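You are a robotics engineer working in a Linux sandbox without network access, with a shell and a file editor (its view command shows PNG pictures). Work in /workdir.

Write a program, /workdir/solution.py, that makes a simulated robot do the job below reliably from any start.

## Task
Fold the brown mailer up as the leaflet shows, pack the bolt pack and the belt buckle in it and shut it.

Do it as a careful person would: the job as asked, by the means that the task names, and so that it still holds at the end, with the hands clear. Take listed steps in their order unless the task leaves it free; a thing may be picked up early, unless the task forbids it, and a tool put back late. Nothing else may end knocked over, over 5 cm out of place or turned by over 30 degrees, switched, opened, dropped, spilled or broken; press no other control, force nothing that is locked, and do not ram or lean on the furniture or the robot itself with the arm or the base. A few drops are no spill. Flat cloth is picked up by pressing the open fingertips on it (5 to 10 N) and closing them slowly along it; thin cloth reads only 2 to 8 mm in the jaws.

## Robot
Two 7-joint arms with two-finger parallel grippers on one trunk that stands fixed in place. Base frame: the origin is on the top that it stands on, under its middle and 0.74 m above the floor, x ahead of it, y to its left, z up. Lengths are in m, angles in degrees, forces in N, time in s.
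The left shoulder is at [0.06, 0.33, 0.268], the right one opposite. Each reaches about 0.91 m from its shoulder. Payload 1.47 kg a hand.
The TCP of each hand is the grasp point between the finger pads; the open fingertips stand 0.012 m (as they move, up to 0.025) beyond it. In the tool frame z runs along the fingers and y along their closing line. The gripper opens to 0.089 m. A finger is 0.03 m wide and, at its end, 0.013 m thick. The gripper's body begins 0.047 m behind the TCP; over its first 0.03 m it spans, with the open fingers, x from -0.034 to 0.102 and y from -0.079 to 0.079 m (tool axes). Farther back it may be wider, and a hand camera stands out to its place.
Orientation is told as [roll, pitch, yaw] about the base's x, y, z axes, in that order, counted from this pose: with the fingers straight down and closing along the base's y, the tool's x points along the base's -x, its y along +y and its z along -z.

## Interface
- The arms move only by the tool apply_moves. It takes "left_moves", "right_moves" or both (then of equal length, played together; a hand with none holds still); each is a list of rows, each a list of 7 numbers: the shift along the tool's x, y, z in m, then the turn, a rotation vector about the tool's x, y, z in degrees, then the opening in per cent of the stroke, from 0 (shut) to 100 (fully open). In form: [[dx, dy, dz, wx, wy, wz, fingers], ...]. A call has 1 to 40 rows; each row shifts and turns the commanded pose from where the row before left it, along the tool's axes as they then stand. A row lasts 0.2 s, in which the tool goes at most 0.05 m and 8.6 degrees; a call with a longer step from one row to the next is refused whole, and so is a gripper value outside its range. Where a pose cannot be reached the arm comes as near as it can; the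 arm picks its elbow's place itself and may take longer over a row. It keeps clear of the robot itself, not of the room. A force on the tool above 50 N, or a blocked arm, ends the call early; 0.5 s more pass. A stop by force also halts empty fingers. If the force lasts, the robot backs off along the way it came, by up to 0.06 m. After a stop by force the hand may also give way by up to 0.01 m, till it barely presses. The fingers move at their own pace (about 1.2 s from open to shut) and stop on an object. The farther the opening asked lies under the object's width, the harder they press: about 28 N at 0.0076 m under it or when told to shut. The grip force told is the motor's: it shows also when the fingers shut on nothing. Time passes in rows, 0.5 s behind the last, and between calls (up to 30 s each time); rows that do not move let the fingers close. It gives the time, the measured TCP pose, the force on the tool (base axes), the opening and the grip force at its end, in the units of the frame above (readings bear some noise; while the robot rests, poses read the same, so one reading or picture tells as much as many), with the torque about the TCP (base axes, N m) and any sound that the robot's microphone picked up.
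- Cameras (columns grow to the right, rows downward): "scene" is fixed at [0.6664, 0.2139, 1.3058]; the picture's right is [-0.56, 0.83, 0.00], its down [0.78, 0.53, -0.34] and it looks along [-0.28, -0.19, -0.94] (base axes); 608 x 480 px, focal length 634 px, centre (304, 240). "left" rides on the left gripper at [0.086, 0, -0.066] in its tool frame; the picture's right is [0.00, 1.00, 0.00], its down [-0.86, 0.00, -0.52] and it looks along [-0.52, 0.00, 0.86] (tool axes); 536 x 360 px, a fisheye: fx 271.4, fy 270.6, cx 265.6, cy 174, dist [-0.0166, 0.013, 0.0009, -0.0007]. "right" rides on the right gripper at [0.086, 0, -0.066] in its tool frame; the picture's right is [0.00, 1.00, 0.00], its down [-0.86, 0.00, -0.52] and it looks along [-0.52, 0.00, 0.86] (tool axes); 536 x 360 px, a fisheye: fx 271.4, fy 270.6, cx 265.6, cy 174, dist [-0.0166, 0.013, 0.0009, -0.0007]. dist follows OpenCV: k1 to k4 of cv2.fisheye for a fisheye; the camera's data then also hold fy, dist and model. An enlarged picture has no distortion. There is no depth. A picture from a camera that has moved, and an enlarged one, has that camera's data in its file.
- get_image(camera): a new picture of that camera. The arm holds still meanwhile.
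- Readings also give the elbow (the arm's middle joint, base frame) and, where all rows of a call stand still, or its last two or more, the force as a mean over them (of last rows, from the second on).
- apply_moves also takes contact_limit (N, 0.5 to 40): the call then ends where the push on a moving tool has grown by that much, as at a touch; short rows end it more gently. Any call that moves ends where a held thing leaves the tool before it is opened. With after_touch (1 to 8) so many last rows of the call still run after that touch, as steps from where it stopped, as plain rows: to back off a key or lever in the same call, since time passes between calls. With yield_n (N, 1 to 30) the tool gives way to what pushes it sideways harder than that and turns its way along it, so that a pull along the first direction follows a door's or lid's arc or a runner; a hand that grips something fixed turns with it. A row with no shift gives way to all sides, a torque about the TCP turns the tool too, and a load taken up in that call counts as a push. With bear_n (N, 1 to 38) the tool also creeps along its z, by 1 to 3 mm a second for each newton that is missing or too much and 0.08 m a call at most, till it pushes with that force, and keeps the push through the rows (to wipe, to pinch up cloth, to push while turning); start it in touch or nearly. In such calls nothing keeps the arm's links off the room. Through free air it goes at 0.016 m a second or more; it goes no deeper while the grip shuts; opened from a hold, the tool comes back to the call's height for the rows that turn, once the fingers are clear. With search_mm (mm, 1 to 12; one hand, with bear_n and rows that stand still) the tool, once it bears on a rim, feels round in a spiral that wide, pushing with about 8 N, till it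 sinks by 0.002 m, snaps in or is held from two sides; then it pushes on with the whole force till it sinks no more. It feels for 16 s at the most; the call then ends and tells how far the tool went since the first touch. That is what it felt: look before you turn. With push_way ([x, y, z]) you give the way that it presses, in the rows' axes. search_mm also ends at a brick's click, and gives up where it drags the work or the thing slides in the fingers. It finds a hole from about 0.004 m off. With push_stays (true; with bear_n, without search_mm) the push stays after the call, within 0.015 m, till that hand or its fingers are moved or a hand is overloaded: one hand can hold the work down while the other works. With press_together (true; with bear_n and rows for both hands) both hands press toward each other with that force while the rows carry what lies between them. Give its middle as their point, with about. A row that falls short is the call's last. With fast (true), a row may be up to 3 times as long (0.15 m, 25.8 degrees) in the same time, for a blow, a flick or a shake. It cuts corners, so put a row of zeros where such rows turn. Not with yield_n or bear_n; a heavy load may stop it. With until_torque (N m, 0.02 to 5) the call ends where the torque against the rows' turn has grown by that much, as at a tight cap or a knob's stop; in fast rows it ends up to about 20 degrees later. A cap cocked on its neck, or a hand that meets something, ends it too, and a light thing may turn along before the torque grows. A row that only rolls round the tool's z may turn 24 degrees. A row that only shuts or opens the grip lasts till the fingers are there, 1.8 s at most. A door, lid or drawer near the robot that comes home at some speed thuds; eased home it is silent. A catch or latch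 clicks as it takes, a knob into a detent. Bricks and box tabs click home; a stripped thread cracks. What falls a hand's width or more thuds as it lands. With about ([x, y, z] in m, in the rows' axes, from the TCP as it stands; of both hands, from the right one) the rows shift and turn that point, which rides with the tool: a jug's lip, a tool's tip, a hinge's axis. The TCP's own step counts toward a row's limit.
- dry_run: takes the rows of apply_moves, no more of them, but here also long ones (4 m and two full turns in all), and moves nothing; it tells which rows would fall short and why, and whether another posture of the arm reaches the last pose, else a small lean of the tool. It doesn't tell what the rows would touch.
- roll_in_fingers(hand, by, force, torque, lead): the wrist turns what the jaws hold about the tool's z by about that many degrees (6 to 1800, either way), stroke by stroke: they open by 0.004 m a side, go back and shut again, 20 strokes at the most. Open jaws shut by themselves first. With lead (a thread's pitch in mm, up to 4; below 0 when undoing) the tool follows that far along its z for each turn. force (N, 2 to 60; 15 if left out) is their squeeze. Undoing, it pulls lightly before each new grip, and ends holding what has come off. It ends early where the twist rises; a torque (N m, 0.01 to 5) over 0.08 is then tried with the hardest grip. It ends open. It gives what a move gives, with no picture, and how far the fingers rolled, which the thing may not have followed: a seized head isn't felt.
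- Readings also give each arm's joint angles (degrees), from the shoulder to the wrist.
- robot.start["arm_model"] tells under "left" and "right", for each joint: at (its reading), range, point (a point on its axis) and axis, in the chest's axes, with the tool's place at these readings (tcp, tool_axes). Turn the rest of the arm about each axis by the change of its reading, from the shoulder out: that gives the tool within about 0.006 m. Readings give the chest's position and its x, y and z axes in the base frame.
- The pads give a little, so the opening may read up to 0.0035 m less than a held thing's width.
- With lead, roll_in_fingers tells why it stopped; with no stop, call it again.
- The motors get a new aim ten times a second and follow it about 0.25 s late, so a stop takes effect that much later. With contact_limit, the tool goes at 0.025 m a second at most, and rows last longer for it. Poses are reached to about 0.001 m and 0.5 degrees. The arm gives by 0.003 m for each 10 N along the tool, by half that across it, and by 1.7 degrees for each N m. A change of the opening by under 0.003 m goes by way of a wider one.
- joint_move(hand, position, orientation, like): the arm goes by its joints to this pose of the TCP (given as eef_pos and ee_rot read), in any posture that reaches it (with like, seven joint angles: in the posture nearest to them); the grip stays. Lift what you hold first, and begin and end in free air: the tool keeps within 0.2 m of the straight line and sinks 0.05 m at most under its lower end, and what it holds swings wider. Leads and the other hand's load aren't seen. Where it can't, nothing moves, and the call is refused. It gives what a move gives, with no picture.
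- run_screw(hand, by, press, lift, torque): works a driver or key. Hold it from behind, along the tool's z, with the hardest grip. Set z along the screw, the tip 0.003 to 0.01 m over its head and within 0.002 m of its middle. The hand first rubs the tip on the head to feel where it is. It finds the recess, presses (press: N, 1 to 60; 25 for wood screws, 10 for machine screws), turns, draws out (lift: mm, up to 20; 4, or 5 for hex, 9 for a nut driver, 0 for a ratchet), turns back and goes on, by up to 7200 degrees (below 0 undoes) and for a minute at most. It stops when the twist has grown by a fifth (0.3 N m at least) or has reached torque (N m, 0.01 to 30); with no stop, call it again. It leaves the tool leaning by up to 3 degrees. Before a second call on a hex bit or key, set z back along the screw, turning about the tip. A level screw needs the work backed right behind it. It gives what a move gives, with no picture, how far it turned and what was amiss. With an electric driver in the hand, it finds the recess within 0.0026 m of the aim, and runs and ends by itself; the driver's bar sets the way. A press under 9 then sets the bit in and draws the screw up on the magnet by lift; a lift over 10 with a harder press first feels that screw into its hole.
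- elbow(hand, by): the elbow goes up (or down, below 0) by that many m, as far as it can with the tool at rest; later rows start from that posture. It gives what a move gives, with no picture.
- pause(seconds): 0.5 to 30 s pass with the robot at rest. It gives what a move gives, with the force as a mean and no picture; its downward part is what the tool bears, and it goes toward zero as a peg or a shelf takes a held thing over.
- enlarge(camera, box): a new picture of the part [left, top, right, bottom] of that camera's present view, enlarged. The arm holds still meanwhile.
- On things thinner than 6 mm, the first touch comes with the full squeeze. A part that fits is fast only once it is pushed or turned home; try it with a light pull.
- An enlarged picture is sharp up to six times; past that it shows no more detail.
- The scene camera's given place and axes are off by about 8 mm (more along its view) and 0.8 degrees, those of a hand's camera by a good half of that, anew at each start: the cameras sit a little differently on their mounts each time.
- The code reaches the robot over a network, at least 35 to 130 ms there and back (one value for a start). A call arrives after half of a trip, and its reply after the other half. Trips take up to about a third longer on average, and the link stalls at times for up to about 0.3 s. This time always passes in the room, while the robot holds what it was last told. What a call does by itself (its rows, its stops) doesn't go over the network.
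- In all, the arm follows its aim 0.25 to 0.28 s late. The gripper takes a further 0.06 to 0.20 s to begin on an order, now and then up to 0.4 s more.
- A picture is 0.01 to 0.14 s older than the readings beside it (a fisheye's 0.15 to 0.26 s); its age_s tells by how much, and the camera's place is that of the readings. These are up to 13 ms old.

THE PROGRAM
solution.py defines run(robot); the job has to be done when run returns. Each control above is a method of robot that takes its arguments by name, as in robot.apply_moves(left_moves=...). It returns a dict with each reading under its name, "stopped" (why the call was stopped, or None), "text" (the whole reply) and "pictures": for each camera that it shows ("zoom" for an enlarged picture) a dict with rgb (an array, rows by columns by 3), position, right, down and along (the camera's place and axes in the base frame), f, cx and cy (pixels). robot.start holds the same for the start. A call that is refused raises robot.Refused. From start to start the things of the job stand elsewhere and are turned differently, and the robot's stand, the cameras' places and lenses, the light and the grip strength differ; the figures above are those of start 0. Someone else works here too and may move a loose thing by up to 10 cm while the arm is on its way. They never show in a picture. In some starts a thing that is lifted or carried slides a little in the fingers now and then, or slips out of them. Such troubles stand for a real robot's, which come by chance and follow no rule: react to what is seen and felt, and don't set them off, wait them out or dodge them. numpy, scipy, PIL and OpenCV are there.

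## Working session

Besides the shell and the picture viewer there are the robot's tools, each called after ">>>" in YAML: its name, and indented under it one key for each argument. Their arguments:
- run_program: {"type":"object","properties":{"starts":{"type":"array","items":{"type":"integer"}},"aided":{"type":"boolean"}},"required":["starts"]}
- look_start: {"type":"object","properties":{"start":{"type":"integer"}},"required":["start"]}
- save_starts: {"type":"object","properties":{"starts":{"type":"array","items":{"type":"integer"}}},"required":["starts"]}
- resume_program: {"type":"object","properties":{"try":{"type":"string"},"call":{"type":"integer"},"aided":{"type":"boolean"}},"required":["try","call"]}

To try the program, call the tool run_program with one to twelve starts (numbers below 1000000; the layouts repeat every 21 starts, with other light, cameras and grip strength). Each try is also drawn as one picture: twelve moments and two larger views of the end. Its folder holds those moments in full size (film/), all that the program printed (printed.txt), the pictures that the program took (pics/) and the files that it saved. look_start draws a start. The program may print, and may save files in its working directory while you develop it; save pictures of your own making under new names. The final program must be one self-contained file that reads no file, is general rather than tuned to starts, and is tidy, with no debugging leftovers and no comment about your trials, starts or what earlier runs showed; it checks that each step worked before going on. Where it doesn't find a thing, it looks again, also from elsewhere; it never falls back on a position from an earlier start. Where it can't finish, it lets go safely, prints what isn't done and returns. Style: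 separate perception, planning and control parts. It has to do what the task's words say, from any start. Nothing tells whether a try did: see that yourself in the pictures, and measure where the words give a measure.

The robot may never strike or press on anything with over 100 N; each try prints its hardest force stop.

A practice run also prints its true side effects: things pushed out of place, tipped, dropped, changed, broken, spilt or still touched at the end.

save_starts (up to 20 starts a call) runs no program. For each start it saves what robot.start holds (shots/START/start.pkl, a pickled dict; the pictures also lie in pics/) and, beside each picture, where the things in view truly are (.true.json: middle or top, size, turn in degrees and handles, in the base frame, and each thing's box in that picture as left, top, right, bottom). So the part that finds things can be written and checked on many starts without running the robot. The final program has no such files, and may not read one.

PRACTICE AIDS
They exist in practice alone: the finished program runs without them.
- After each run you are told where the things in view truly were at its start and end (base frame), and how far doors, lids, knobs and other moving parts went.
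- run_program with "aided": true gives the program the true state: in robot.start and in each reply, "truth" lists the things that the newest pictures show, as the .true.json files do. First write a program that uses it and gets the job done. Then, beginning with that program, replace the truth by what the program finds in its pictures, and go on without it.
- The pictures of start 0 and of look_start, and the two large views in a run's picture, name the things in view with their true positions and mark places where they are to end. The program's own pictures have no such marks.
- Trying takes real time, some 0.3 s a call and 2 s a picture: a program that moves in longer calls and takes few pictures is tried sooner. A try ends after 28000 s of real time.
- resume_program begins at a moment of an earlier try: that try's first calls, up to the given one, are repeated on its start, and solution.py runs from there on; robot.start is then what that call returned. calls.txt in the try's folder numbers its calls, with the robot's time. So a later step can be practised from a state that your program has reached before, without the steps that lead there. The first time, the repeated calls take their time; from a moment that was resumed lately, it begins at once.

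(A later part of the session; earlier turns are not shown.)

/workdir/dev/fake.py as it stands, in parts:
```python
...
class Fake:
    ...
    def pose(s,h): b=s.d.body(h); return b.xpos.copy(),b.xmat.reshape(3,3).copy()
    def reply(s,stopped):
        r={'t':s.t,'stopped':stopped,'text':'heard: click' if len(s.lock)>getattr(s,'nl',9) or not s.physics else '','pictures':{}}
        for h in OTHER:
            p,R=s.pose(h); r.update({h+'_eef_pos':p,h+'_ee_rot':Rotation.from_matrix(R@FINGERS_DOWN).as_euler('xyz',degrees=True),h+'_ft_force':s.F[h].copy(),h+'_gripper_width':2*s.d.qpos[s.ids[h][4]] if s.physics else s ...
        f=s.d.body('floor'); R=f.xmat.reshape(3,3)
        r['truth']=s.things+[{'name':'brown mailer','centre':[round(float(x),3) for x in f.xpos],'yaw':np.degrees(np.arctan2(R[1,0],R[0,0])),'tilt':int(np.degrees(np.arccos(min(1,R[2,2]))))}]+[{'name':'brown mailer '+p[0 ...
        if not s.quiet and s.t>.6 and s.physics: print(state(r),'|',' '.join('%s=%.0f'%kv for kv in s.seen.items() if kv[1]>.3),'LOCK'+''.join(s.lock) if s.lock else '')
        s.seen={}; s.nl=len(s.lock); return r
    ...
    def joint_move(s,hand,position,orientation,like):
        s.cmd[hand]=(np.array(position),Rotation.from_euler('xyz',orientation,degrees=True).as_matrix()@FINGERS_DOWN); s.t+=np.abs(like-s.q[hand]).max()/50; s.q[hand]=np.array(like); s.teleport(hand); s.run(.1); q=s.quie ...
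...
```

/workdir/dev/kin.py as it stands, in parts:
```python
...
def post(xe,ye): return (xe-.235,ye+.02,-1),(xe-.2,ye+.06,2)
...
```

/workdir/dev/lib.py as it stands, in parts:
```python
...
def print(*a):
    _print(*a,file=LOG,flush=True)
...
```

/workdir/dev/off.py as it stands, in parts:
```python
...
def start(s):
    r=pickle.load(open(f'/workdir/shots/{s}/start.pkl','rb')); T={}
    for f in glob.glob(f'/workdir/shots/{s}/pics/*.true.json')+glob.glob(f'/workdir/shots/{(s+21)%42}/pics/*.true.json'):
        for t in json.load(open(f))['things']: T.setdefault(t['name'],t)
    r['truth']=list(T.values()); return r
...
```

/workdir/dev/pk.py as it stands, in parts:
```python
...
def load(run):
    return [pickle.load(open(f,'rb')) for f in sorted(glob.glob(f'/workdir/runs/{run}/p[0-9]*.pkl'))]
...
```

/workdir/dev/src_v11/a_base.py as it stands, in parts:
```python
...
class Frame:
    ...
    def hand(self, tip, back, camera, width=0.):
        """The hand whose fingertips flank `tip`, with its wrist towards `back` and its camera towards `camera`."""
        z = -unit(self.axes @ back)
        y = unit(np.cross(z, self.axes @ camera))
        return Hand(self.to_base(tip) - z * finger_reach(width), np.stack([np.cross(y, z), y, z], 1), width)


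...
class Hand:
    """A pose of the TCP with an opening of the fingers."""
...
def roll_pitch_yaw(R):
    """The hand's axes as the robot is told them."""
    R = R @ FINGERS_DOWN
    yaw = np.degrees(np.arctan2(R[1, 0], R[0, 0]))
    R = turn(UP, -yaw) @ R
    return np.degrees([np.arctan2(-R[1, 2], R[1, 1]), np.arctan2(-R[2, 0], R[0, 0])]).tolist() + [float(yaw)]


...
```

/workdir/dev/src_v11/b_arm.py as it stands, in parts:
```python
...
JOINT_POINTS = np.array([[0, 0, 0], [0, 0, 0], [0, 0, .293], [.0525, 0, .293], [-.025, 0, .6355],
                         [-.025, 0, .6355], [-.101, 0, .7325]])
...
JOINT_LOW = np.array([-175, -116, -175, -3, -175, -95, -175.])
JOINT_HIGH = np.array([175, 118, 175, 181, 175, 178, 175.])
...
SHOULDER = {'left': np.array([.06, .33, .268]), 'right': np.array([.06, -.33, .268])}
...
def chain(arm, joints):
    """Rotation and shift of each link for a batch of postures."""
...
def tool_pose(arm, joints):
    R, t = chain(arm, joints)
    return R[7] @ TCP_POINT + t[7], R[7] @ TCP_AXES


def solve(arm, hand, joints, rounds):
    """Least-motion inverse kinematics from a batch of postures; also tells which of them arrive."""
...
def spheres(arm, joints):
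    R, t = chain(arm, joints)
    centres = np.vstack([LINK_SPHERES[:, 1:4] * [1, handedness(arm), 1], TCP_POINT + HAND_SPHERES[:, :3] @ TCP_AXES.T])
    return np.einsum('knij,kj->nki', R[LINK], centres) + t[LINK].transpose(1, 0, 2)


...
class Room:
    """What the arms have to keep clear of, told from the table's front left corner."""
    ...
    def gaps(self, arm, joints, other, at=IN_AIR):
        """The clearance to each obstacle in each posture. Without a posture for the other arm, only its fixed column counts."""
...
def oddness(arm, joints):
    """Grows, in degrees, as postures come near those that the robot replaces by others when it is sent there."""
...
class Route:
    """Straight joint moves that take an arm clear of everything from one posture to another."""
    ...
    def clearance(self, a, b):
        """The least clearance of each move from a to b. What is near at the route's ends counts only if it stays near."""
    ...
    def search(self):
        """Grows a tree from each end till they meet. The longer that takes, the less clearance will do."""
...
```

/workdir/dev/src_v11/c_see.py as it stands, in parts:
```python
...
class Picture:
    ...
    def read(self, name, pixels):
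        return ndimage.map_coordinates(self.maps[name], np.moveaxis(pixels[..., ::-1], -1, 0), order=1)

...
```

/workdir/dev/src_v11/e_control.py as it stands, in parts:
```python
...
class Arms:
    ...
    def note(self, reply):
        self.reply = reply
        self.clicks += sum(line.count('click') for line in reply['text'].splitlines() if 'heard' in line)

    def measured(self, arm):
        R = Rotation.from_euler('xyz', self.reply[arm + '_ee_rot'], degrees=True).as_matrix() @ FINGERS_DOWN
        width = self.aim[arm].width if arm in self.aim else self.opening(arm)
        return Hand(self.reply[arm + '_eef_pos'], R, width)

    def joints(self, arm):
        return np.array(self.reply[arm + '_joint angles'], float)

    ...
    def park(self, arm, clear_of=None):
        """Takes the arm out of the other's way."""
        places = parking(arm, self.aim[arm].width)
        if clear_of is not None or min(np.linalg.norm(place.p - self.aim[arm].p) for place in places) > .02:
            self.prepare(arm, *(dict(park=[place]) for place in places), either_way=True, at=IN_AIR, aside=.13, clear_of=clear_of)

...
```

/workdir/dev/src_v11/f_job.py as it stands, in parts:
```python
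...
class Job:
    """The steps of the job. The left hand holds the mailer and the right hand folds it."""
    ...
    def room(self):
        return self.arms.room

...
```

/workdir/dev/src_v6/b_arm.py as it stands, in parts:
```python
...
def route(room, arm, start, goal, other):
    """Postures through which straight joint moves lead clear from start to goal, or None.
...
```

```bash
cd /workdir; export OMP_NUM_THREADS=1 OPENBLAS_NUM_THREADS=1; cat > dev/shelf.py <<'E'
import glob,pickle,re,os,time,sys
exec(''.join(open(f).read() for f in sorted(glob.glob('/workdir/src/[a-f]_*.py'))))
np.set_printoptions(precision=3,suppress=True,linewidth=220)
ROOMS={}
for f in sorted(glob.glob('/workdir/runs/0[67]*_start*/log.txt')):
    m=re.search(r'room (\S+) (\S+)',open(f).read())
    if m: ROOMS[int(re.search(r'start(\d+)',f)[1])%21]=(float(m[1]),float(m[2]))
LQ=pickle.load(open('/workdir/dev/leftq.pkl','rb'))
RIGHT=np.array([-4,-16,-1,128,0,68,-5.]); GOAL=np.array([10,-46,28,138,20,84,28.])
def feat(arm,q):
    R,t=chain(arm,q); w=R[5][0]@JOINT_POINTS[5]+t[5][0]-SHOULDER[arm]; w/=np.linalg.norm(w)
    r=np.hypot(*w[:2]); c=np.cross(w,R[3][0][:,1])[2]
    return r, np.degrees(np.arccos(np.clip(c/r,-1,1)))
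def show(s,route,start,t,full=False):
    W=route.waypoints; room=route.room
    if not W: print(s,'NO ROUTE %.0fs'%t); return
    cl=[route.clearance(a,b)[0] for a,b in zip([start]+W,W)]
    print(s,'n%d w%.3f %.0fs'%(len(W),route.wanted,t),' '.join('%.0fmm r%.2f p%.0f o%.0f |'%(min(c,.099)*1000,*feat('left',w),oddness('left',w)[0]) for c,w in zip(cl,W[:-1])),'%.0fmm'%(1000*min(cl[-1],.099)),flush=True)
    if full:
        for w in W: print('     ',w.round().astype(int),tool_pose('left',w)[0][0].round(2))
HARD=[]
for s,q in sorted(LQ.items()):
    if s%21 in ROOMS:
        r=Route.__new__(Route); r.room,r.arm,r.other=Room(*ROOMS[s%21]),'left',RIGHT; r.ends=np.array([q,GOAL]); r.end_gaps=r.room.gaps('left',r.ends,RIGHT)[:,None]
        L=np.linspace(q,GOAL,60); g=r.room.gaps('left',L,RIGHT)[:5].min()
        if g<.0: HARD.append(s)
E
cat > dev/t124.py <<'E'
exec(open('/workdir/dev/shelf.py').read())
print(ROOMS); print(len(LQ),len(HARD))
for s in sorted(HARD,key=lambda s:(s%21,s)):
    q=LQ[s]; room=Room(*ROOMS[s%21]); print(s%21,s,q.round().astype(int),tool_pose('left',q)[0][0].round(2),'gap %.3f'%room.gaps('left',q,RIGHT)[:5].min(),'r%.2f p%.0f'%feat('left',q))
E
python3 dev/t124.py
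```

```text
{0: (0.37, 0.49), 1: (0.32, 0.388), 3: (0.318, 0.386), 6: (0.319, 0.388), 7: (0.368, 0.439), 11: (0.369, 0.541), 12: (0.368, 0.541), 14: (0.369, 0.54), 16: (0.369, 0.492), 17: (0.368, 0.54), 18: (0.368, 0.445), 20: (0.37, 0.542), 19: (0.368, 0.541), 13: (0.368, 0.49), 15: (0.369, 0.445), 2: (0.369, 0.438), 4: (0.368, 0.438), 5: (0.369, 0.388), 8: (0.368, 0.442), 10: (0.369, 0.389)}
185 91
0 5040 [  62  -27  -24  122  -10   83 -138] [0.36 0.15 0.34] gap -0.002 r0.66 p16
1 1 [  44    2    4   97    0   81 -132] [ 0.39 -0.03  0.34] gap 0.034 r0.80 p0
1 22 [  28   22   13   80   -5   78 -139] [ 0.52 -0.03  0.28] gap 0.071 r0.89 p6
1 64 [  43    3    5  104    0   73 -132] [ 0.39 -0.04  0.29] gap 0.038 r0.84 p0
1 106 [  44    3    5  104    0   72 -132] [ 0.39 -0.04  0.28] gap 0.039 r0.85 p0
1 127 [  41   19    6   87   -2   75 -132] [ 0.46 -0.08  0.27] gap 0.078 r0.90 p2
1 5020 [  32   15   13   96   -4   70 -134] [ 0.46 -0.04  0.25] gap 0.063 r0.90 p4
1 5041 [  41   19    6   86   -2   74 -132] [ 0.45 -0.08  0.26] gap 0.079 r0.90 p2
1 5062 [  45    5    5   94    0   80 -130] [ 0.39 -0.06  0.33] gap 0.049 r0.82 p1
1 5083 [  45    5    4   94    0   81 -130] [ 0.39 -0.05  0.33] gap 0.048 r0.81 p0
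2 5084 [  45  -20   -9  118   -3   81 -143] [0.37 0.12 0.34] gap -0.007 r0.69 p4
3 3 [  17   26   23   81  -10   75 -139] [ 0.55 -0.01  0.25] gap 0.060 r0.92 p11
3 24 [  25   10   17   92   -3   78 -138] [ 0.46 -0.01  0.31] gap 0.047 r0.84 p3
3 66 [  32   15   12   96   -3   69 -135] [ 0.46 -0.04  0.24] gap 0.061 r0.91 p3
3 108 [  31   13   12   94   -3   73 -136] [ 0.46 -0.03  0.27] gap 0.057 r0.88 p3
3 129 [  32   12   10   98   -2   70 -137] [ 0.46 -0.03  0.25] gap 0.056 r0.90 p2
3 5001 [  44    3    5  103    0   74 -132] [ 0.39 -0.04  0.29] gap 0.039 r0.84 p0
3 5022 [  49   19   -3   87    1   74 -134] [ 0.46 -0.08  0.26] gap 0.080 r0.90 p1
3 5043 [  25   10   17   95   -3   75 -138] [ 0.46 -0.01  0.29] gap 0.047 r0.86 p3
3 5064 [  43    2    4   99    0   79 -132] [ 0.39 -0.03  0.32] gap 0.032 r0.81 p0
3 5085 [  39   15    4   95   -1   71 -136] [ 0.46 -0.05  0.25] gap 0.066 r0.90 p1
4 109 [  45  -18   -8  122   -3   76 -142] [0.38 0.11 0.31] gap 0.001 r0.74 p3
5 5 [  16    5   20  114   -2   61 -144] [0.46 0.05 0.21] gap -0.001 r0.91 p2
5 26 [  28    4    8  106    0   71 -144] [0.46 0.04 0.27] gap 0.001 r0.86 p1
5 5024 [  18  -15   17  122    5   73 -147] [0.38 0.09 0.29] gap -0.006 r0.77 p6
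5 5045 [  22    7   16  105   -2   69 -141] [0.46 0.02 0.25] gap 0.011 r0.88 p2
5 5066 [   7   20   31   82  -10   81 -142] [0.54 0.04 0.3 ] gap 0.042 r0.87 p12
5 5087 [  19    6   17  113   -2   61 -143] [0.46 0.04 0.21] gap 0.003 r0.91 p2
6 6 [  35   19   14   83   -5   78 -131] [ 0.46 -0.08  0.29] gap 0.073 r0.88 p5
6 27 [  30   12   12  100   -3   68 -137] [ 0.46 -0.02  0.24] gap 0.057 r0.90 p3
6 69 [  40   15    4   94   -1   72 -136] [ 0.46 -0.05  0.26] gap 0.068 r0.89 p1
6 111 [  24    9   16   97   -3   75 -139] [ 0.46 -0.    0.29] gap 0.047 r0.86 p3
6 5004 [  25    9   16   94   -3   77 -138] [ 0.46 -0.01  0.3 ] gap 0.048 r0.85 p3
6 5025 [  45    6    5   98    0   76 -130] [ 0.39 -0.06  0.3 ] gap 0.049 r0.84 p1
6 5046 [  39   18    6   94   -2   69 -134] [ 0.46 -0.07  0.23] gap 0.074 r0.92 p2
6 5067 [  39   16    5   95   -2   70 -135] [ 0.46 -0.05  0.24] gap 0.070 r0.91 p1
6 5088 [  43    2    5  103    0   74 -132] [ 0.39 -0.03  0.3 ] gap 0.033 r0.83 p0
7 112 [  46   -9  -17  118   -3   71 -150] [0.44 0.13 0.28] gap 0.001 r0.81 p3
7 5026 [  45  -20   -9  122   -3   78 -143] [0.37 0.12 0.32] gap -0.005 r0.72 p4
8 29 [  41  -24   -8  123   -3   81 -145] [0.36 0.14 0.33] gap -0.003 r0.67 p5
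8 5006 [  41  -23   -7  122   -3   81 -145] [0.37 0.14 0.33] gap -0.002 r0.68 p4
10 10 [  26    8    0  105    0   66 -154] [0.52 0.1  0.24] gap -0.002 r0.90 p0
10 31 [  17  -15   18  113    4   81 -147] [0.38 0.08 0.34] gap -0.005 r0.72 p6
10 115 [  26    5    5  105    0   70 -149] [0.49 0.08 0.27] gap -0.004 r0.87 p0
10 5008 [  61    6  -40  107    4   68 -160] [0.52 0.13 0.25] gap 0.000 r0.88 p5
10 5029 [  18  -18   16  124    5   73 -149] [0.38 0.1  0.29] gap -0.004 r0.76 p6
10 5050 [  16    5   20  115   -2   61 -144] [0.46 0.05 0.21] gap -0.001 r0.91 p2
10 5071 [  13  -10   25  109    4   80 -143] [0.39 0.05 0.34] gap -0.003 r0.75 p6
10 5092 [  16  -15   19  114    5   79 -147] [0.38 0.08 0.33] gap -0.003 r0.73 p7
11 5009 [-139   55  101   95  -54   96  142] [0.2  0.83 0.28] gap -0.029 r0.87 p67
11 5072 [  68  -25  -58  120  -22   75 -162] [0.48 0.33 0.28] gap -0.007 r0.80 p27
12 12 [ 47 -28 -95  90 -28  88 132] [0.26 0.81 0.33] gap 0.007 r0.82 p35
12 33 [-135   40   92   97  -41   86  140] [0.26 0.81 0.28] gap 0.031 r0.87 p49
12 75 [-67 -16 -15 113  -4  82  99] [0.1  0.73 0.34] gap -0.039 r0.71 p6
12 96 [-88 -15   2 116   1  80  95] [0.1  0.73 0.33] gap -0.039 r0.72 p1
12 117 [-66 -16 -16 116  -4  80  99] [0.1  0.73 0.33] gap -0.039 r0.72 p6
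12 5010 [-135   41   92   96  -42   87  141] [0.26 0.81 0.28] gap 0.027 r0.87 p50
12 5031 [-50 -18 -30 118  -9  78 103] [0.1  0.73 0.32] gap -0.040 r0.74 p12
12 5052 [-83 -13  -2 102   0  91  96] [0.1  0.73 0.4 ] gap -0.005 r0.65 p1
12 5073 [-65 -16 -17 118  -5  77 100] [0.1  0.73 0.32] gap -0.042 r0.74 p6
12 5094 [-72 -16 -11 115  -3  80  98] [0.1  0.73 0.34] gap -0.039 r0.72 p4
13 97 [  49  -31  -27  127  -14   81 -152] [0.39 0.25 0.32] gap -0.012 r0.67 p21
13 118 [  51  -26  -29  133  -13   71 -151] [0.4  0.23 0.27] gap -0.007 r0.76 p17
13 5074 [  54  -36  -20  128  -12   86 -142] [0.34 0.2  0.34] gap -0.005 r0.59 p20
14 35 [-35 -20 -37 111 -12  85 111] [0.13 0.72 0.36] gap -0.005 r0.70 p17
14 77 [-102   48   64   39  -45  108  115] [0.17 0.94 0.35] gap -0.025 r0.86 p51
14 5033 [-130   44   94   96  -44   89  148] [0.3  0.79 0.28] gap 0.009 r0.87 p54
14 5096 [ 49 -41 -89  85 139 -95 -43] [0.13 0.72 0.33] gap -0.009 r0.83 p52
16 16 [-40 -18 -29 117  -9  78 114] [0.17 0.71 0.32] gap -0.010 r0.74 p12
16 37 [ -7  39 -92  94  39  89  79] [0.21 0.82 0.3 ] gap -0.010 r0.85 p48
16 79 [-39 -16 -28 105  -8  90 114] [0.17 0.71 0.39] gap 0.006 r0.66 p12
16 100 [  50  -31  -28  129  -14   79 -152] [0.39 0.25 0.31] gap -0.009 r0.69 p20
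16 5014 [ -8  40 -94  91  40  92  79] [0.21 0.82 0.32] gap 0.004 r0.84 p51
16 5056 [ -6  39 -90  98  39  84  79] [0.21 0.82 0.27] gap -0.013 r0.87 p46
16 5077 [-11  40 -96  84  41  98  79] [0.21 0.82 0.36] gap 0.008 r0.80 p54
16 5098 [ -5  40 -89 101  40  81  79] [0.21 0.82 0.25] gap -0.013 r0.89 p46
17 38 [-128   56  101   97  -55   95  154] [0.29 0.79 0.27] gap -0.044 r0.88 p68
17 80 [-130   44   94   96  -44   88  147] [0.29 0.79 0.28] gap 0.010 r0.87 p53
17 101 [-130   44   94   96  -44   88  147] [0.29 0.79 0.28] gap 0.011 r0.87 p53
17 5036 [-46 -17 -28 110  -8  85 107] [0.13 0.72 0.36] gap -0.007 r0.69 p12
17 5057 [-48 -16 -26 104  -7  90 106] [0.13 0.72 0.4 ] gap -0.000 r0.66 p10
17 5078 [-49 -16 -26 109  -7  86 106] [0.13 0.72 0.37] gap -0.007 r0.69 p10
19 19 [  54  -44  -31  130  -21   90 -150] [0.35 0.3  0.34] gap -0.002 r0.59 p38
19 5017 [  56  -40  -32  128  -20   88 -149] [0.37 0.28 0.33] gap -0.002 r0.62 p34
20 20 [-73 -14  -7 105  -2  89 100] [0.12 0.73 0.39] gap -0.011 r0.66 p3
20 83 [-64 -16 -15 117  -4  78 102] [0.12 0.73 0.32] gap -0.020 r0.73 p6
20 104 [-50 -17 -27 116  -8  80 106] [0.12 0.73 0.33] gap -0.021 r0.73 p11
20 125 [-132   43   94   96  -43   88  145] [0.28 0.79 0.28] gap 0.017 r0.87 p52
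20 5018 [-68 -16 -11 116  -3  80 101] [0.12 0.73 0.33] gap -0.021 r0.72 p4
20 5060 [-51 -16 -25 105  -7  89 105] [0.12 0.73 0.39] gap -0.012 r0.66 p10
20 5081 [-132   43   94   96  -43   88  145] [0.28 0.79 0.28] gap 0.016 r0.87 p52
```

```bash
cd /workdir; export OMP_NUM_THREADS=1 OPENBLAS_NUM_THREADS=1; cat >> dev/shelf.py <<'E'
SH=[s for s in sorted(LQ,key=lambda s:(s%21,s)) if s%21 in ROOMS and tool_pose('left',LQ[s])[0][0][1]>.6]
SOME=[5009,12,33,75,96,5052,35,77,5033,5096,16,37,79,5014,38,80,5036,20,104,125]
E
cat > dev/t125.py <<'E'
exec(open('/workdir/dev/shelf.py').read())
for s in eval(sys.argv[1]):
    q=LQ[s]; room=Room(*ROOMS[s%21]); t=time.time(); r=Route(room,'left',q,GOAL,RIGHT); show(s,r,q,time.time()-t,len(sys.argv)>2)
E
(python3 dev/t125.py "SOME[::2]" > /tmp/a.txt &  python3 dev/t125.py "SOME[1::2]" > /tmp/b.txt; wait); cat /tmp/a.txt /tmp/b.txt; python3 -c "
exec(open('/workdir/dev/shelf.py').read()); print(len(SH),SH, [s for s in LQ if s%21==9], [tool_pose('left',LQ[s])[0][0] for s in LQ if s%21==9])"
```

```text
5009 n7 w0.013 16s 57mm r0.85 p51 o5 | 47mm r0.85 p39 o0 | 47mm r0.85 p4 o0 | 14mm r0.57 p38 o0 | 21mm r0.45 p46 o0 | 29mm r0.18 p46 o0 | 29mm
33 n7 w0.013 14s 32mm r0.87 p26 o0 | 32mm r0.83 p0 o2 | 41mm r0.53 p34 o0 | 27mm r0.29 p68 o0 | 21mm r0.16 p118 o1 | 21mm r0.41 p53 o0 | 43mm
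96 n5 w0.027 6s 63mm r0.72 p1 o0 | 54mm r0.40 p40 o0 | 72mm r0.28 p124 o9 | 65mm r0.55 p22 o0 | 99mm
35 n5 w0.013 15s 89mm r0.78 p32 o0 | 46mm r0.51 p46 o0 | 36mm r0.28 p64 o0 | 32mm r0.35 p25 o0 | 32mm
5033 n5 w0.019 11s 32mm r0.91 p11 o0 | 30mm r0.54 p55 o1 | 50mm r0.11 p177 o0 | 75mm r0.73 p44 o0 | 56mm
16 n6 w0.013 20s 40mm r0.72 p37 o0 | 37mm r0.64 p11 o0 | 31mm r0.29 p37 o0 | 46mm r0.17 p83 o0 | 52mm r0.84 p54 o6 | 47mm
79 n5 w0.013 12s 35mm r0.51 p0 o0 | 38mm r0.54 p65 o4 | 39mm r0.69 p132 o38 | 39mm r0.86 p12 o0 | 98mm
38 n7 w0.021 10s 50mm r0.84 p56 o7 | 50mm r0.86 p0 o0 | 30mm r0.53 p1 o0 | 38mm r0.37 p24 o0 | 37mm r0.19 p30 o0 | 37mm r0.55 p39 o0 | 33mm
5036 n7 w0.013 13s 34mm r0.73 p31 o0 | 49mm r0.59 p2 o0 | 49mm r0.21 p85 o0 | 49mm r0.16 p112 o1 | 55mm r0.15 p108 o0 | 99mm r0.53 p48 o0 | 65mm
104 n5 w0.020 8s 68mm r0.66 p10 o0 | 47mm r0.43 p64 o2 | 43mm r0.25 p76 o0 | 49mm r0.28 p107 o7 | 52mm
12 n6 w0.013 18s 42mm r0.61 p39 o0 | 40mm r0.49 p10 o0 | 37mm r0.30 p69 o0 | 35mm r0.71 p83 o17 | 33mm r0.71 p45 o0 | 46mm
75 n6 w0.027 5s 48mm r0.66 p12 o0 | 48mm r0.60 p25 o0 | 47mm r0.47 p28 o0 | 55mm r0.42 p176 o26 | 51mm r0.64 p37 o0 | 99mm
5052 n5 w0.027 4s 99mm r0.59 p15 o0 | 61mm r0.50 p42 o0 | 46mm r0.09 p5 o0 | 46mm r0.22 p61 o0 | 30mm
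77 NO ROUTE 11s
5096 n9 w0.017 14s 29mm r0.79 p45 o11 | 29mm r0.81 p54 o5 | 36mm r0.85 p10 o0 | 45mm r0.35 p37 o0 | 53mm r0.33 p104 o8 | 70mm r0.30 p89 o4 | 56mm r0.87 p43 o2 | 99mm r0.89 p20 o0 | 76mm
37 n2 w0.027 0s 99mm r0.96 p14 o0 | 99mm
5014 n3 w0.027 1s 99mm r0.92 p39 o0 | 99mm r0.96 p8 o0 | 99mm
80 n7 w0.013 11s 45mm r0.90 p33 o0 | 47mm r0.50 p9 o0 | 50mm r0.41 p43 o0 | 75mm r0.28 p137 o12 | 57mm r0.58 p15 o0 | 83mm r0.66 p25 o0 | 99mm
20 n5 w0.019 7s 56mm r0.73 p18 o0 | 79mm r0.56 p5 o0 | 60mm r0.12 p95 o0 | 53mm r0.12 p11 o0 | 44mm
125 n6 w0.025 9s 41mm r0.87 p21 o0 | 44mm r0.57 p3 o0 | 48mm r0.45 p51 o0 | 52mm r0.17 p124 o3 | 46mm r0.57 p52 o1 | 62mm
38 [5009, 12, 33, 75, 96, 117, 5010, 5031, 5052, 5073, 5094, 35, 77, 5033, 5096, 16, 37, 79, 5014, 5056, 5077, 5098, 17, 38, 80, 101, 122, 5015, 5036, 5057, 5078, 20, 83, 104, 125, 5018, 5060, 5081] [9, 5028, 30, 5091, 5049, 5070, 5007] [array([0.417, 0.487, 0.299]), array([0.12 , 0.726, 0.341]), array([0.381, 0.331, 0.316]), array([0.285, 0.795, 0.211]), array([0.285, 0.795, 0.281]), array([0.12 , 0.726, 0.363]), array([0.378, 0.405, 0.321])]
```

```bash
cd /workdir; sed -n 1,95p src/a_base.py
```

```text
"""Folds a roll-end mailer, packs a bolt pack and a belt buckle in it and shuts it."""
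import re
from contextlib import suppress
from functools import partial
from itertools import islice, product
from operator import itemgetter

import cv2
import numpy as np
from scipy import ndimage
from scipy.spatial.distance import cdist
from scipy.spatial.transform import Rotation

OTHER = {'left': 'right', 'right': 'left'}
UP = np.array([0., 0., 1.])


class Trouble(Exception):
    """A step cannot be done, or did not work."""


class NoWay(Trouble):
    """Trouble that is known before anything has moved."""


# ====================================================================== geometry

def sin(deg):
    return np.sin(np.radians(deg))


def cos(deg):
    return np.cos(np.radians(deg))


def unit(v):
    v = np.asarray(v, float)
    return v / np.linalg.norm(v)


def turn(axis, deg):
    return Rotation.from_rotvec(unit(axis) * np.radians(deg)).as_matrix()


def wrap(deg):
    return (deg + 180) % 360 - 180


def bearing(azimuth, elevation):
    return np.array([cos(azimuth) * cos(elevation), sin(azimuth) * cos(elevation), sin(elevation)])


class Frame:
    """A frame on the table top. With side = -1 its first axis is mirrored."""

    def __init__(self, x, y, yaw, side=1):
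        self.x, self.y, self.yaw, self.side = x, y, yaw, side
        self.origin = np.array([x, y, 0.])
        self.axes = turn(UP, yaw) * [side, 1, 1]

    def mirrored(self, side):
        return Frame(self.x, self.y, self.yaw, side)

    def to_base(self, points):
        return np.asarray(points, float) @ self.axes.T + self.origin

    def from_base(self, points):
        return (np.asarray(points, float) - self.origin) @ self.axes

    def hand(self, tip, back, camera, width=0.):
        """The hand whose fingertips flank `tip`, with its wrist towards `back` and its camera towards `camera`."""
        z = -unit(self.axes @ back)
        y = unit(np.cross(z, self.axes @ camera))
        return Hand(self.to_base(tip) - z * finger_reach(width), np.stack([np.cross(y, z), y, z], 1), width)


STROKE = 0.089
FINGERS_DOWN = np.diag([-1., 1., -1.])


def finger_reach(width):
    """How far the fingertips stand beyond the TCP; the fingers swing on parallel links."""
    swing = (width / 2 - 0.009) / 0.055
    return 0.012 + 0.055 * (np.sqrt(1 - swing ** 2) - 0.7644)


class Hand:
    """A pose of the TCP with an opening of the fingers."""

    def __init__(self, p, R, width):
        self.p, self.R, self.width = np.asarray(p, float), R, width

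    def shifted(self, by):
        return Hand(self.p + by, self.R, self.width)
```

```bash
cd /workdir; export OMP_NUM_THREADS=1 OPENBLAS_NUM_THREADS=1; cat > dev/unthread.py <<'E'
def behind_post(room, joints):
    """Whether the left arm reaches into the shelf behind its front post."""
    c = spheres('left', joints)[0]
    return bool(((c[:, 0] < room.front - .22) & (np.abs(c[:, 1] - room.end - .04) < .05)).any())


def way_round_post(room, joints, hand, other, G=40, N=50, seed=0):
    rng, share = np.random.default_rng(seed), np.linspace(0, 1, 13)[1:, None, None, None]
    start = np.r_[hand.p, 0, 0, 0]
    corners = np.array([(*hand.p[:2], .44, .6, 0, 0), (room.front - .32, room.end + .08, .48, .6, 0, 0),
                        (room.front - .34, room.end - .13, .45, 0, 0, 0), (room.front - .05, room.end - .17, .4, 0, 0, 0)])
    for spread in np.geomspace(1, .15, G):
        tries = corners + spread * rng.normal(size=(N, 4, 6)) * (.04, .04, .04, .4, .4, .5) * (rng.random((N, 4, 6)) < .3)
        tries[0], tries[:, -1, :2] = corners, corners[-1, :2]
        legs = np.concatenate([np.tile(start, (N, 1, 1)), tries], 1)
        poses = (legs[:, :-1] + share * np.diff(legs, axis=1)).transpose(2, 0, 1, 3).reshape(-1, N, 6)
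        path = [Hand(pose[:, :3], Rotation.from_rotvec(pose[:, 3:]).as_matrix() @ hand.R, hand.width) for pose in poses]
        track, q, arrived = [], np.tile(joints, (N, 1)), True
        for step in path:
            q, good = solve('left', step, q, 4)
            track.append(q); arrived = arrived & good
        track = np.array(track)
        gaps = room.gaps('left', track.reshape(-1, 7), other).reshape(-1, len(path), N)
        slack = np.minimum(track - JOINT_LOW, JOINT_HIGH - track).min(2)
        ease = .0016 * np.min([slack, np.hypot(track[..., 1], np.abs(track[..., 2]) - 90) - 12, track[..., 3] - 15, np.abs(track[..., 5])], 0)
        cost = (np.maximum(.06 - np.r_[gaps, ease[None]], 0) ** 3).sum((0, 1)) + 1e3 * ~arrived + 2e-6 * oddness('left', q)
        b = cost.argmin(); corners = tries[b]
    return [Hand(h.p[b], h.R[b], h.width) for h in path], track[:, b], gaps[:, :, b], ease[:, b], cost[b], corners
E
cat > dev/t126.py <<'E'
exec(open('/workdir/dev/shelf.py').read()); exec(open('/workdir/dev/unthread.py').read())
for s in eval(sys.argv[1]):
    q=LQ[s]; room=Room(*ROOMS[s%21]); t=time.time(); (p,),(R,)=tool_pose('left',q)
    if not behind_post(room,q): print(s,'not behind'); continue
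    path,T,g,e,c,corners=way_round_post(room,q,Hand(p,R,.089),RIGHT)
    gl=g[:,8:]
    print(s,'%.0fs cost %.5f'%(time.time()-t,c),'post %.3f(%.3f) min %.3f #%d @%d ease %.3f'%(g[0].min(),g[0,0],gl.min(),gl.min(1).argmin(),8+gl.min(0).argmin(),e.min()),'J4 %.0f'%T[:,3].max(),T[-1].round().astype(int),'odd %.0f'%oddness('left',T[-1])[0],flush=True)
    if len(sys.argv)>2: print(corners); print(T[::4].round().astype(int))
E
(python3 dev/t126.py "SOME[::2]" > /tmp/a.txt &  python3 dev/t126.py "SOME[1::2]" > /tmp/b.txt; wait); cat /tmp/a.txt /tmp/b.txt
```

```text
5009 12s cost 1000.00519 post -0.005(0.104) min -0.005 #0 @14 ease 0.000 J4 131 [-111  -72   26  109   41  127   51] odd 18
33 10s cost 1000.00278 post 0.006(0.052) min 0.006 #0 @15 ease 0.000 J4 130 [-125  -67   63   99   20  141   76] odd 23
96 9s cost 0.00116 post 0.022(0.029) min 0.022 #0 @11 ease 0.055 J4 134 [-125  -74   39  113   41  141   93] odd 22
35 9s cost 0.00076 post 0.011(0.011) min 0.041 #1 @11 ease 0.037 J4 138 [-113  -42   83   94    0  136  111] odd 5
5033 10s cost 1000.00679 post 0.006(0.034) min 0.000 #1 @18 ease 0.000 J4 140 [-128   -8  141   95  -35  147   62] odd 0
16 9s cost 0.00095 post 0.035(0.035) min 0.030 #1 @11 ease 0.048 J4 139 [-49  -6  46 102   4 128 104] odd 0
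79 9s cost 0.00111 post 0.028(0.028) min 0.028 #8 @23 ease 0.029 J4 136 [-85 -49  39 126  40 121  71] odd 1
38 13s cost 0.00652 post -0.042(0.027) min 0.011 #0 @8 ease -0.016 J4 122 [-36 -33  25 118   0 104  99] odd 0
5036 10s cost 0.00079 post 0.012(0.012) min 0.038 #0 @18 ease 0.039 J4 136 [-90 -32  54 111  21 121  97] odd 0
104 11s cost 0.00068 post 0.018(0.018) min 0.037 #0 @18 ease 0.041 J4 137 [-85 -12  51  92  22 137 120] odd 0
12 10s cost 0.00068 post 0.012(0.012) min 0.040 #3 @8 ease 0.023 J4 143 [-77 -38  52 115  12 113 130] odd 0
75 9s cost 0.00187 post 0.039(0.039) min 0.035 #8 @23 ease 0.046 J4 142 [-112  -58   78   95   -9  133  102] odd 16
5052 9s cost 0.00168 post 0.029(0.029) min 0.018 #3 @11 ease 0.053 J4 140 [-102  -30   56  101   26  135   41] odd 0
77 14s cost 0.00223 post -0.003(0.039) min -0.003 #0 @14 ease 0.013 J4 136 [-124  -62   53  100   28  143  138] odd 19
5096 13s cost 0.00211 post 0.029(0.037) min 0.025 #3 @11 ease 0.010 J4 132 [-109  -53   48  113   36  132  108] odd 8
37 not behind
5014 not behind
80 13s cost 1000.00656 post 0.003(0.034) min 0.001 #1 @17 ease 0.000 J4 138 [-123   -6  137  100  -33  142   44] odd 0
20 11s cost 0.00119 post 0.019(0.019) min 0.029 #3 @11 ease 0.054 J4 147 [-95 -32  46 107  31 129  64] odd 0
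125 12s cost 1000.00591 post -0.001(0.035) min -0.001 #0 @17 ease 0.000 J4 134 [-145    0  138   81   -2  143   99] odd 0
```

```bash
cd /workdir; cat dev/mk.sh; cat > dev/e22.py <<'E'
def run(robot):
    job = Job(robot); arms = job.arms; arm = 'right'
    rng = np.random.default_rng(int(abs(robot.start['right_eef_pos'][0]) * 1e4)); out = open('lottery.txt', 'w')
    def radius(q):
        R, t = chain(arm, q); w = R[5] @ JOINT_POINTS[5] + t[5] - SHOULDER[arm]
        return np.hypot(w[:, 0], w[:, 1]) / np.linalg.norm(w, axis=1)
    arms.park('right')
    def go(q, tag):
        q0 = arms.joints(arm); (p,), (R,) = tool_pose(arm, q)
        try:
            arms.note(robot.joint_move(hand=arm, position=p.tolist(), orientation=roll_pitch_yaw(R), like=q.tolist())); text = arms.reply['stopped'] or ''
        except robot.Refused as e: text = 'REFUSED ' + str(e)
        print(tag, *q0.round(1), *q.round(1), *arms.joints(arm).round(1), '|', text[:200].replace('\n', ' '), file=out, flush=True)
        return np.linalg.norm(spheres(arm, q) - spheres(arm, arms.joints(arm)), axis=2).max(), text
    for k in range(130):
        q = arms.joints(arm); r = Route.__new__(Route); r.room, r.arm, r.other = arms.room, arm, arms.joints('left')
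        r.ends = np.array([q, q]); r.end_gaps = r.room.gaps(arm, r.ends, r.other)[:, None]
        for _ in range(30):
            T = np.clip(q + rng.normal(size=(40, 7)) * (28, 15, 15, 15, 25, 25, 25), (-150, -80, -40, 70, -120, -60, -140), (150, 60, 40, 150, 120, 140, 140))
            ok = (radius(T) < max(.42, radius(q)[0] - .08)) & (np.abs(T[:, 5]) > 20)
            if ok.any():
                T = T[ok]; T = T[r.clearance(q, T) > .045]
                if len(T): break
        else:
            arms.aim[arm] = arms.measured(arm)
            try: arms.park('right')
            except Trouble: break
            continue
        e, text = go(T[0], 'A')
        if e > .05 and not text:
            go(q, 'B')
            if np.abs(arms.joints(arm) - q).max() < 10: go(T[0], 'C')
E
dev/mk.sh e22
```

```text
#!/bin/bash
cd /workdir; cat src/[a-f]_*.py dev/dbg.py dev/states.py dev/hook.py dev/$1.py > solution.py
```

>>> run_program:
  starts: [0,2,4,8]
  aided: true

```text
start 0: the program ran to its end; ended at 243 s after 135 calls; force stops 0; side effects: none; picture: runs/075_start0/film.png
truly, at the start (base frame, m): brown mailer middle [0.248, 0.014, 0.002], turned 83.0 degrees; bolt pack middle [0.282, -0.283, 0.009], turned -139.0 degrees; brown mailer inside top [0.244, 0.014, 0.003], turned 83.0 degrees; belt buckle middle [0.248, 0.325, 0.011], turned 23.0 degrees; brown mailer left front ear middle [0.32, -0.111, 0.002], turned to -0.0 degrees (shut 90.0, open 0.0); brown mailer front wall middle [0.335, 0.003, 0.002], turned to 0.0 degrees (shut 90.0, open 0.0); brown mailer right front ear middle [0.347, 0.118, 0.002], turned to -0.0 degrees (shut 90.0, open 0.0); brown mailer right inner wall middle [0.27, 0.207, 0.002], turned to 0.0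 degrees (shut 90.0, open 0.0); brown mailer left wall top middle [0.229, -0.145, 0.002], turned to 0.0 degrees (shut 90.0, open 0.0); brown mailer left outer wall middle [0.233, -0.11, 0.002], turned to -0.0 degrees (shut 90.0, open 0.0); brown mailer left inner wall middle [0.225, -0.179, 0.002], turned to 0.0 degrees (shut 90.0, open 0.0); brown mailer right wall top middle [0.266, 0.172, 0.002], turned to 0.0 degrees (shut 90.0, open 0.0); brown mailer right outer wall middle [0.262, 0.138, 0.002], turned to -0.0 degrees (shut 90.0, open 0.0); brown mailer right back ear middle [0.175, 0.138, 0.002], turned to 0.0 degrees (shut 90.0, open 0.0); brown mailer left back ear middle [0.148, -0.09, 0.002], turned to 0.0 degrees (shut 90.0, open 0.0); brown mailer back wall middle [0.16, 0.024, 0.002], turned to -0.0 degrees (shut 90.0, open 0.0)
truly, at the end (base frame, m): brown mailer middle [0.248, 0.014, 0.002], turned 83.0 degrees; bolt pack middle [0.282, -0.283, 0.009], turned -139.0 degrees; brown mailer inside top [0.244, 0.014, 0.003], turned 83.0 degrees; belt buckle middle [0.248, 0.325, 0.011], turned 23.0 degrees; brown mailer right front ear middle [0.347, 0.118, 0.002], turned to -0.0 degrees (shut 90.0, open 0.0); brown mailer right inner wall middle [0.27, 0.207, 0.002], turned to 0.0 degrees (shut 90.0, open 0.0); brown mailer right wall top middle [0.266, 0.172, 0.002], turned to 0.0 degrees (shut 90.0, open 0.0); brown mailer right outer wall middle [0.262, 0.138, 0.002], turned to -0.0 degrees (shut 90.0, open 0.0); brown mailer front wall middle [0.335, 0.003, 0.002], turned to 0.0 degrees (shut 90.0, open 0.0); brown mailer right back ear middle [0.175, 0.138, 0.002], turned to 0.0 degrees (shut 90.0, open 0.0); brown mailer back wall middle [0.16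, 0.024, 0.002], turned to -0.0 degrees (shut 90.0, open 0.0); brown mailer right lid wing middle [0.086, 0.139, 0.002], turned to 0.0 degrees (shut 90.0, open 0.0); brown mailer left front ear middle [0.32, -0.111, 0.002], turned to -0.0 degrees (shut 90.0, open 0.0)
truly, parts that move: brown mailer left front ear turns from 90 (shut) to 0 (open) degrees: -0 at the start, -0 to -0 on the way, -0 at the end; brown mailer front wall turns from 90 (shut) to 0 (open) degrees: 0 at the start, 0 to 0 on the way, 0 at the end; brown mailer right front ear turns from 90 (shut) to 0 (open) degrees: -0 at the start, -0 to -0 on the way, -0 at the end; brown mailer right inner wall turns from 90 (shut) to 0 (open) degrees: 0 at the start, 0 to 0 on the way, 0 at the end; brown mailer left wall top turns from 90 (shut) to 0 (open) degrees: 0 at the start, 0 to 0 on the way, 0 at the end; brown mailer left outer wall turns from 90 (shut) to 0 (open) degrees: -0 at the start, -0 to -0 on the way, -0 at the end; brown mailer left inner wall turns from 90 (shut) to 0 (open) degrees: 0 at the start, 0 to 0 on the way, 0 at the end; brown mailer right wall top turns from 90 (shut) to 0 (open) degrees: 0 at the start, 0 to 0 on the way, 0 at the end

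start 2: the program ran to its end; ended at 227 s after 131 calls; force stops 0; side effects: none; picture: runs/075_start2/film.png
truly, at the start (base frame, m): brown mailer middle [0.24, -0.045, 0.002], turned 83.0 degrees; bolt pack middle [0.247, -0.382, 0.009], turned 75.0 degrees; brown mailer inside top [0.236, -0.045, 0.003], turned 83.0 degrees; belt buckle middle [0.2, 0.281, 0.011], turned 80.0 degrees; brown mailer right front ear middle [0.34, 0.058, 0.002], turned to -0.0 degrees (shut 90.0, open 0.0); brown mailer left front ear middle [0.311, -0.17, 0.002], turned to -0.0 degrees (shut 90.0, open 0.0); brown mailer front wall middle [0.327, -0.056, 0.002], turned to 0.0 degrees (shut 90.0, open 0.0); brown mailer right wall top middle [0.26, 0.114, 0.002], turned to 0.0 degrees (shut 90.0, open 0.0); brown mailer right inner wall middle [0.264, 0.148, 0.002], turned to 0.0 degrees (shut 90.0, open 0.0); brown mailer left inner wall middle [0.215, -0.238, 0.002], turned to 0.0 degrees (shut 90.0, open 0.0); brown mailer right outer wall middle [0.255, 0.079, 0.002], turned to -0.0 degrees (shut 90.0, open 0.0); brown mailer left wall top middle [0.219, -0.204, 0.002], turned to 0.0 degrees (shut 90.0, open 0.0); brown mailer left outer wall middle [0.224, -0.169, 0.002], turned to -0.0 degrees (shut 90.0, open 0.0); memory key middle [0.28, -0.519, 0.014], turned 82.0 degrees; brown mailer left back ear middle [0.139, -0.148, 0.002], turned to 0.0 degrees (shut 90.0, open 0.0); brown mailer right back ear middle [0.168, 0.08, 0.002], turned to 0.0 degrees (shut 90.0, open 0.0)
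truly, at the end (base frame, m): brown mailer middle [0.24, -0.045, 0.002], turned 83.0 degrees; bolt pack middle [0.247, -0.382, 0.009], turned 75.0 degrees; brown mailer inside top [0.236, -0.045, 0.003], turned 83.0 degrees; belt buckle middle [0.2, 0.281, 0.011], turned 80.0 degrees; brown mailer right front ear middle [0.34, 0.058, 0.002], turned to -0.0 degrees (shut 90.0, open 0.0); brown mailer front wall middle [0.327, -0.056, 0.002], turned to 0.0 degrees (shut 90.0, open 0.0); brown mailer right wall top middle [0.26, 0.114, 0.002], turned to 0.0 degrees (shut 90.0, open 0.0); brown mailer right inner wall middle [0.264, 0.148, 0.002], turned to 0.0 degrees (shut 90.0, open 0.0); brown mailer right outer wall middle [0.255, 0.079, 0.002], turned to -0.0 degrees (shut 90.0, open 0.0); brown mailer left front ear middle [0.311, -0.17, 0.002], turned to -0.0 degrees (shut 90.0, open 0.0); brown mailer right back ear middle [0.168, 0.08, 0.002], turned to 0.0 degrees (shut 90.0, open 0.0)
truly, parts that move: brown mailer right front ear turns from 90 (shut) to 0 (open) degrees: -0 at the start, -0 to -0 on the way, -0 at the end; brown mailer left front ear turns from 90 (shut) to 0 (open) degrees: -0 at the start, -0 to -0 on the way, -0 at the end; brown mailer front wall turns from 90 (shut) to 0 (open) degrees: 0 at the start, 0 to 0 on the way, 0 at the end; brown mailer right wall top turns from 90 (shut) to 0 (open) degrees: 0 at the start, 0 to 0 on the way, 0 at the end; brown mailer right inner wall turns from 90 (shut) to 0 (open) degrees: 0 at the start, 0 to 0 on the way, 0 at the end; brown mailer left inner wall turns from 90 (shut) to 0 (open) degrees: 0 at the start, 0 to 0 on the way, 0 at the end; brown mailer right outer wall turns from 90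 (shut) to 0 (open) degrees: -0 at the start, -0 to -0 on the way, -0 at the end; brown mailer left wall top turns from 90 (shut) to 0 (open) degrees: 0 at the start, 0 to 0 on the way, 0 at the end

start 4: the program ran to its end; ended at 255 s after 137 calls; force stops 0; side effects: none; picture: runs/075_start4/film.png
truly, at the start (base frame, m): brown mailer middle [0.247, -0.045, 0.002], turned 122.0 degrees; bolt pack middle [0.15, -0.432, 0.009], turned 105.0 degrees; brown mailer inside top [0.243, -0.047, 0.003], turned 122.0 degrees; belt buckle middle [0.287, 0.335, 0.011], turned -45.0 degrees; switch slider middle [0.205, -0.635, 0.017], turned 90.0 degrees; heater key middle [0.135, -0.635, 0.014], turned 78.0 degrees; memory key middle [0.28, -0.635, 0.014], turned 90.0 degrees; push rivet middle [0.06, -0.627, 0.017], turned -90.0 degrees; switch slider middle [0.205, -0.577, 0.017], turned 96.0 degrees; fan key middle [0.135, -0.577, 0.014], turned 74.0 degrees; brown mailer front wall middle [0.321, 0.002, 0.002], turned to 0.0 degrees (shut 90.0, open 0.0); memory key middle [0.28, -0.577, 0.014], turned 86.0 degrees; push rivet middle [0.06, -0.583, 0.017], turned -90.0 degrees; rivet block middle [0.06, -0.605, 0.009], turned 90.0 degrees; circuit board middle [0.05, -0.85, 0.021], turned 90.0 degrees; brown mailer right front ear middle [0.26, 0.099, 0.002], turned to -0.0 degrees (shut 90.0, open 0.0)
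truly, at the end (base frame, m): brown mailer middle [0.247, -0.045, 0.002], turned 122.0 degrees; bolt pack middle [0.15, -0.432, 0.009], turned 105.0 degrees; brown mailer inside top [0.243, -0.047, 0.003], turned 122.0 degrees; belt buckle middle [0.287, 0.335, 0.011], turned -45.0 degrees; brown mailer front wall middle [0.321, 0.002, 0.002], turned to 0.0 degrees (shut 90.0, open 0.0); brown mailer right front ear middle [0.26, 0.099, 0.002], turned to -0.0 degrees (shut 90.0, open 0.0); brown mailer left front ear middle [0.381, -0.096, 0.002], turned to -0.0 degrees (shut 90.0, open 0.0); brown mailer right outer wall middle [0.181, 0.062, 0.002], turned to -0.0 degrees (shut 90.0, open 0.0); brown mailer left outer wall middle [0.313, -0.151, 0.002], turned to -0.0 degrees (shut 90.0, open 0.0); brown mailer right wall top middle [0.162, 0.091, 0.002], turned to 0.0 degrees (shut 90.0, open 0.0); brown mailer left wall top middle [0.331, -0.18, 0.002], turned to 0.0 degrees (shut 90.0, open 0.0); brown mailer right inner wall middle [0.144, 0.12, 0.002], turned to 0.0 degrees (shut 90.0, open 0.0); brown mailer back wall middle [0.172, -0.091, 0.002], turned to -0.0 degrees (shut 90.0, open 0.0); brown mailer left inner wall middle [0.35, -0.209, 0.002], turned to 0.0 degrees (shut 90.0, open 0.0); brown mailer right back ear middle [0.112, 0.007, 0.002], turned to 0.0 degrees (shut 90.0, open 0.0); brown mailer left back ear middle [0.234, -0.188, 0.002], turned to 0.0 degrees (shut 90.0, open 0.0)
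truly, parts that move: brown mailer front wall turns from 90 (shut) to 0 (open) degrees: 0 at the start, 0 to 0 on the way, 0 at the end; brown mailer right front ear turns from 90 (shut) to 0 (open) degrees: -0 at the start, -0 to -0 on the way, -0 at the end; brown mailer left inner wall turns from 90 (shut) to 0 (open) degrees: 0 at the start, 0 to 0 on the way, 0 at the end; brown mailer left wall top turns from 90 (shut) to 0 (open) degrees: 0 at the start, 0 to 0 on the way, 0 at the end; brown mailer left outer wall turns from 90 (shut) to 0 (open) degrees: -0 at the start, -0 to -0 on the way, -0 at the end; brown mailer left front ear turns from 90 (shut) to 0 (open) degrees: -0 at the start, -0 to -0 on the way, -0 at the end; brown mailer left back ear turns from 90 (shut) to 0 (open) degrees: 0 at the start, 0 to 0 on the way, 0 at the end; brown mailer right outer wall turns from 90 (shut) to 0 (open) degrees: -0 at the start, -0 to -0 on the way, -0 at the end

start 8: the program ran to its end; ended at 252 s after 136 calls; force stops 0; side effects: none; picture: runs/075_start8/film.png
truly, at the start (base frame, m): brown mailer middle [0.197, -0.045, 0.002], turned 60.0 degrees; bolt pack middle [0.203, -0.331, 0.009], turned -33.0 degrees; brown mailer inside top [0.194, -0.043, 0.003], turned 60.0 degrees; belt buckle middle [0.197, 0.354, 0.011], turned -173.0 degrees; brown mailer right inner wall middle [0.293, 0.124, 0.002], turned to 0.0 degrees (shut 90.0, open 0.0); brown mailer right front ear middle [0.33, 0.013, 0.002], turned to -0.0 degrees (shut 90.0, open 0.0); brown mailer right wall top middle [0.276, 0.094, 0.002], turned to 0.0 degrees (shut 90.0, open 0.0); brown mailer right outer wall middle [0.259, 0.064, 0.002], turned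 to -0.0 degrees (shut 90.0, open 0.0); brown mailer front wall middle [0.274, -0.088, 0.002], turned to 0.0 degrees (shut 90.0, open 0.0); brown mailer left front ear middle [0.216, -0.187, 0.002], turned to -0.0 degrees (shut 90.0, open 0.0); brown mailer right back ear middle [0.179, 0.098, 0.002], turned to -0.0 degrees (shut 90.0, open 0.0); brown mailer left outer wall middle [0.136, -0.153, 0.002], turned to -0.0 degrees (shut 90.0, open 0.0); brown mailer left wall top middle [0.118, -0.184, 0.002], turned to 0.0 degrees (shut 90.0, open 0.0); brown mailer back wall middle [0.121, -0.001, 0.002], turned to -0.0 degrees (shut 90.0, open 0.0); brown mailer right lid wing middle [0.097, 0.133, 0.002], turned to 0.0 degrees (shut 90.0, open 0.0); brown mailer left inner wall middle [0.101, -0.213, 0.002], turned to 0.0 degrees (shut 90.0, open 0.0)
truly, at the end (base frame, m): brown mailer middle [0.197, -0.045, 0.002], turned 60.0 degrees; bolt pack middle [0.203, -0.331, 0.009], turned -33.0 degrees; brown mailer inside top [0.194, -0.043, 0.003], turned 60.0 degrees; belt buckle middle [0.197, 0.354, 0.011], turned -173.0 degrees; brown mailer right inner wall middle [0.293, 0.124, 0.002], turned to 0.0 degrees (shut 90.0, open 0.0); brown mailer right front ear middle [0.33, 0.013, 0.002], turned to -0.0 degrees (shut 90.0, open 0.0); brown mailer right wall top middle [0.276, 0.094, 0.002], turned to 0.0 degrees (shut 90.0, open 0.0); brown mailer right outer wall middle [0.259, 0.064, 0.002], turned to -0.0 degrees (shut 90.0, open 0.0); brown mailer right back ear middle [0.179, 0.098, 0.002], turned to -0.0 degrees (shut 90.0, open 0.0); brown mailer front wall middle [0.274, -0.088, 0.002], turned to 0.0 degrees (shut 90.0, open 0.0); brown mailer back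 wall middle [0.121, -0.001, 0.002], turned to -0.0 degrees (shut 90.0, open 0.0); brown mailer right lid wing middle [0.097, 0.133, 0.002], turned to 0.0 degrees (shut 90.0, open 0.0); brown mailer left front ear middle [0.216, -0.187, 0.002], turned to -0.0 degrees (shut 90.0, open 0.0)
truly, parts that move: brown mailer right inner wall turns from 90 (shut) to 0 (open) degrees: 0 at the start, 0 to 0 on the way, 0 at the end; brown mailer right front ear turns from 90 (shut) to 0 (open) degrees: -0 at the start, -0 to -0 on the way, -0 at the end; brown mailer right wall top turns from 90 (shut) to 0 (open) degrees: 0 at the start, 0 to 0 on the way, 0 at the end; brown mailer right outer wall turns from 90 (shut) to 0 (open) degrees: -0 at the start, -0 to -0 on the way, -0 at the end; brown mailer front wall turns from 90 (shut) to 0 (open) degrees: 0 at the start, 0 to 0 on the way, 0 at the end; brown mailer left front ear turns from 90 (shut) to 0 (open) degrees: -0 at the start, -0 to -0 on the way, -0 at the end; brown mailer right back ear turns from 90 (shut) to 0 (open) degrees: -0 at the start, -0 to -0 on the way, -0 at the end; brown mailer left outer wall turns from 90 (shut) to 0 (open) degrees: -0 at the start, -0 to -0 on the way, -0 at the end
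```

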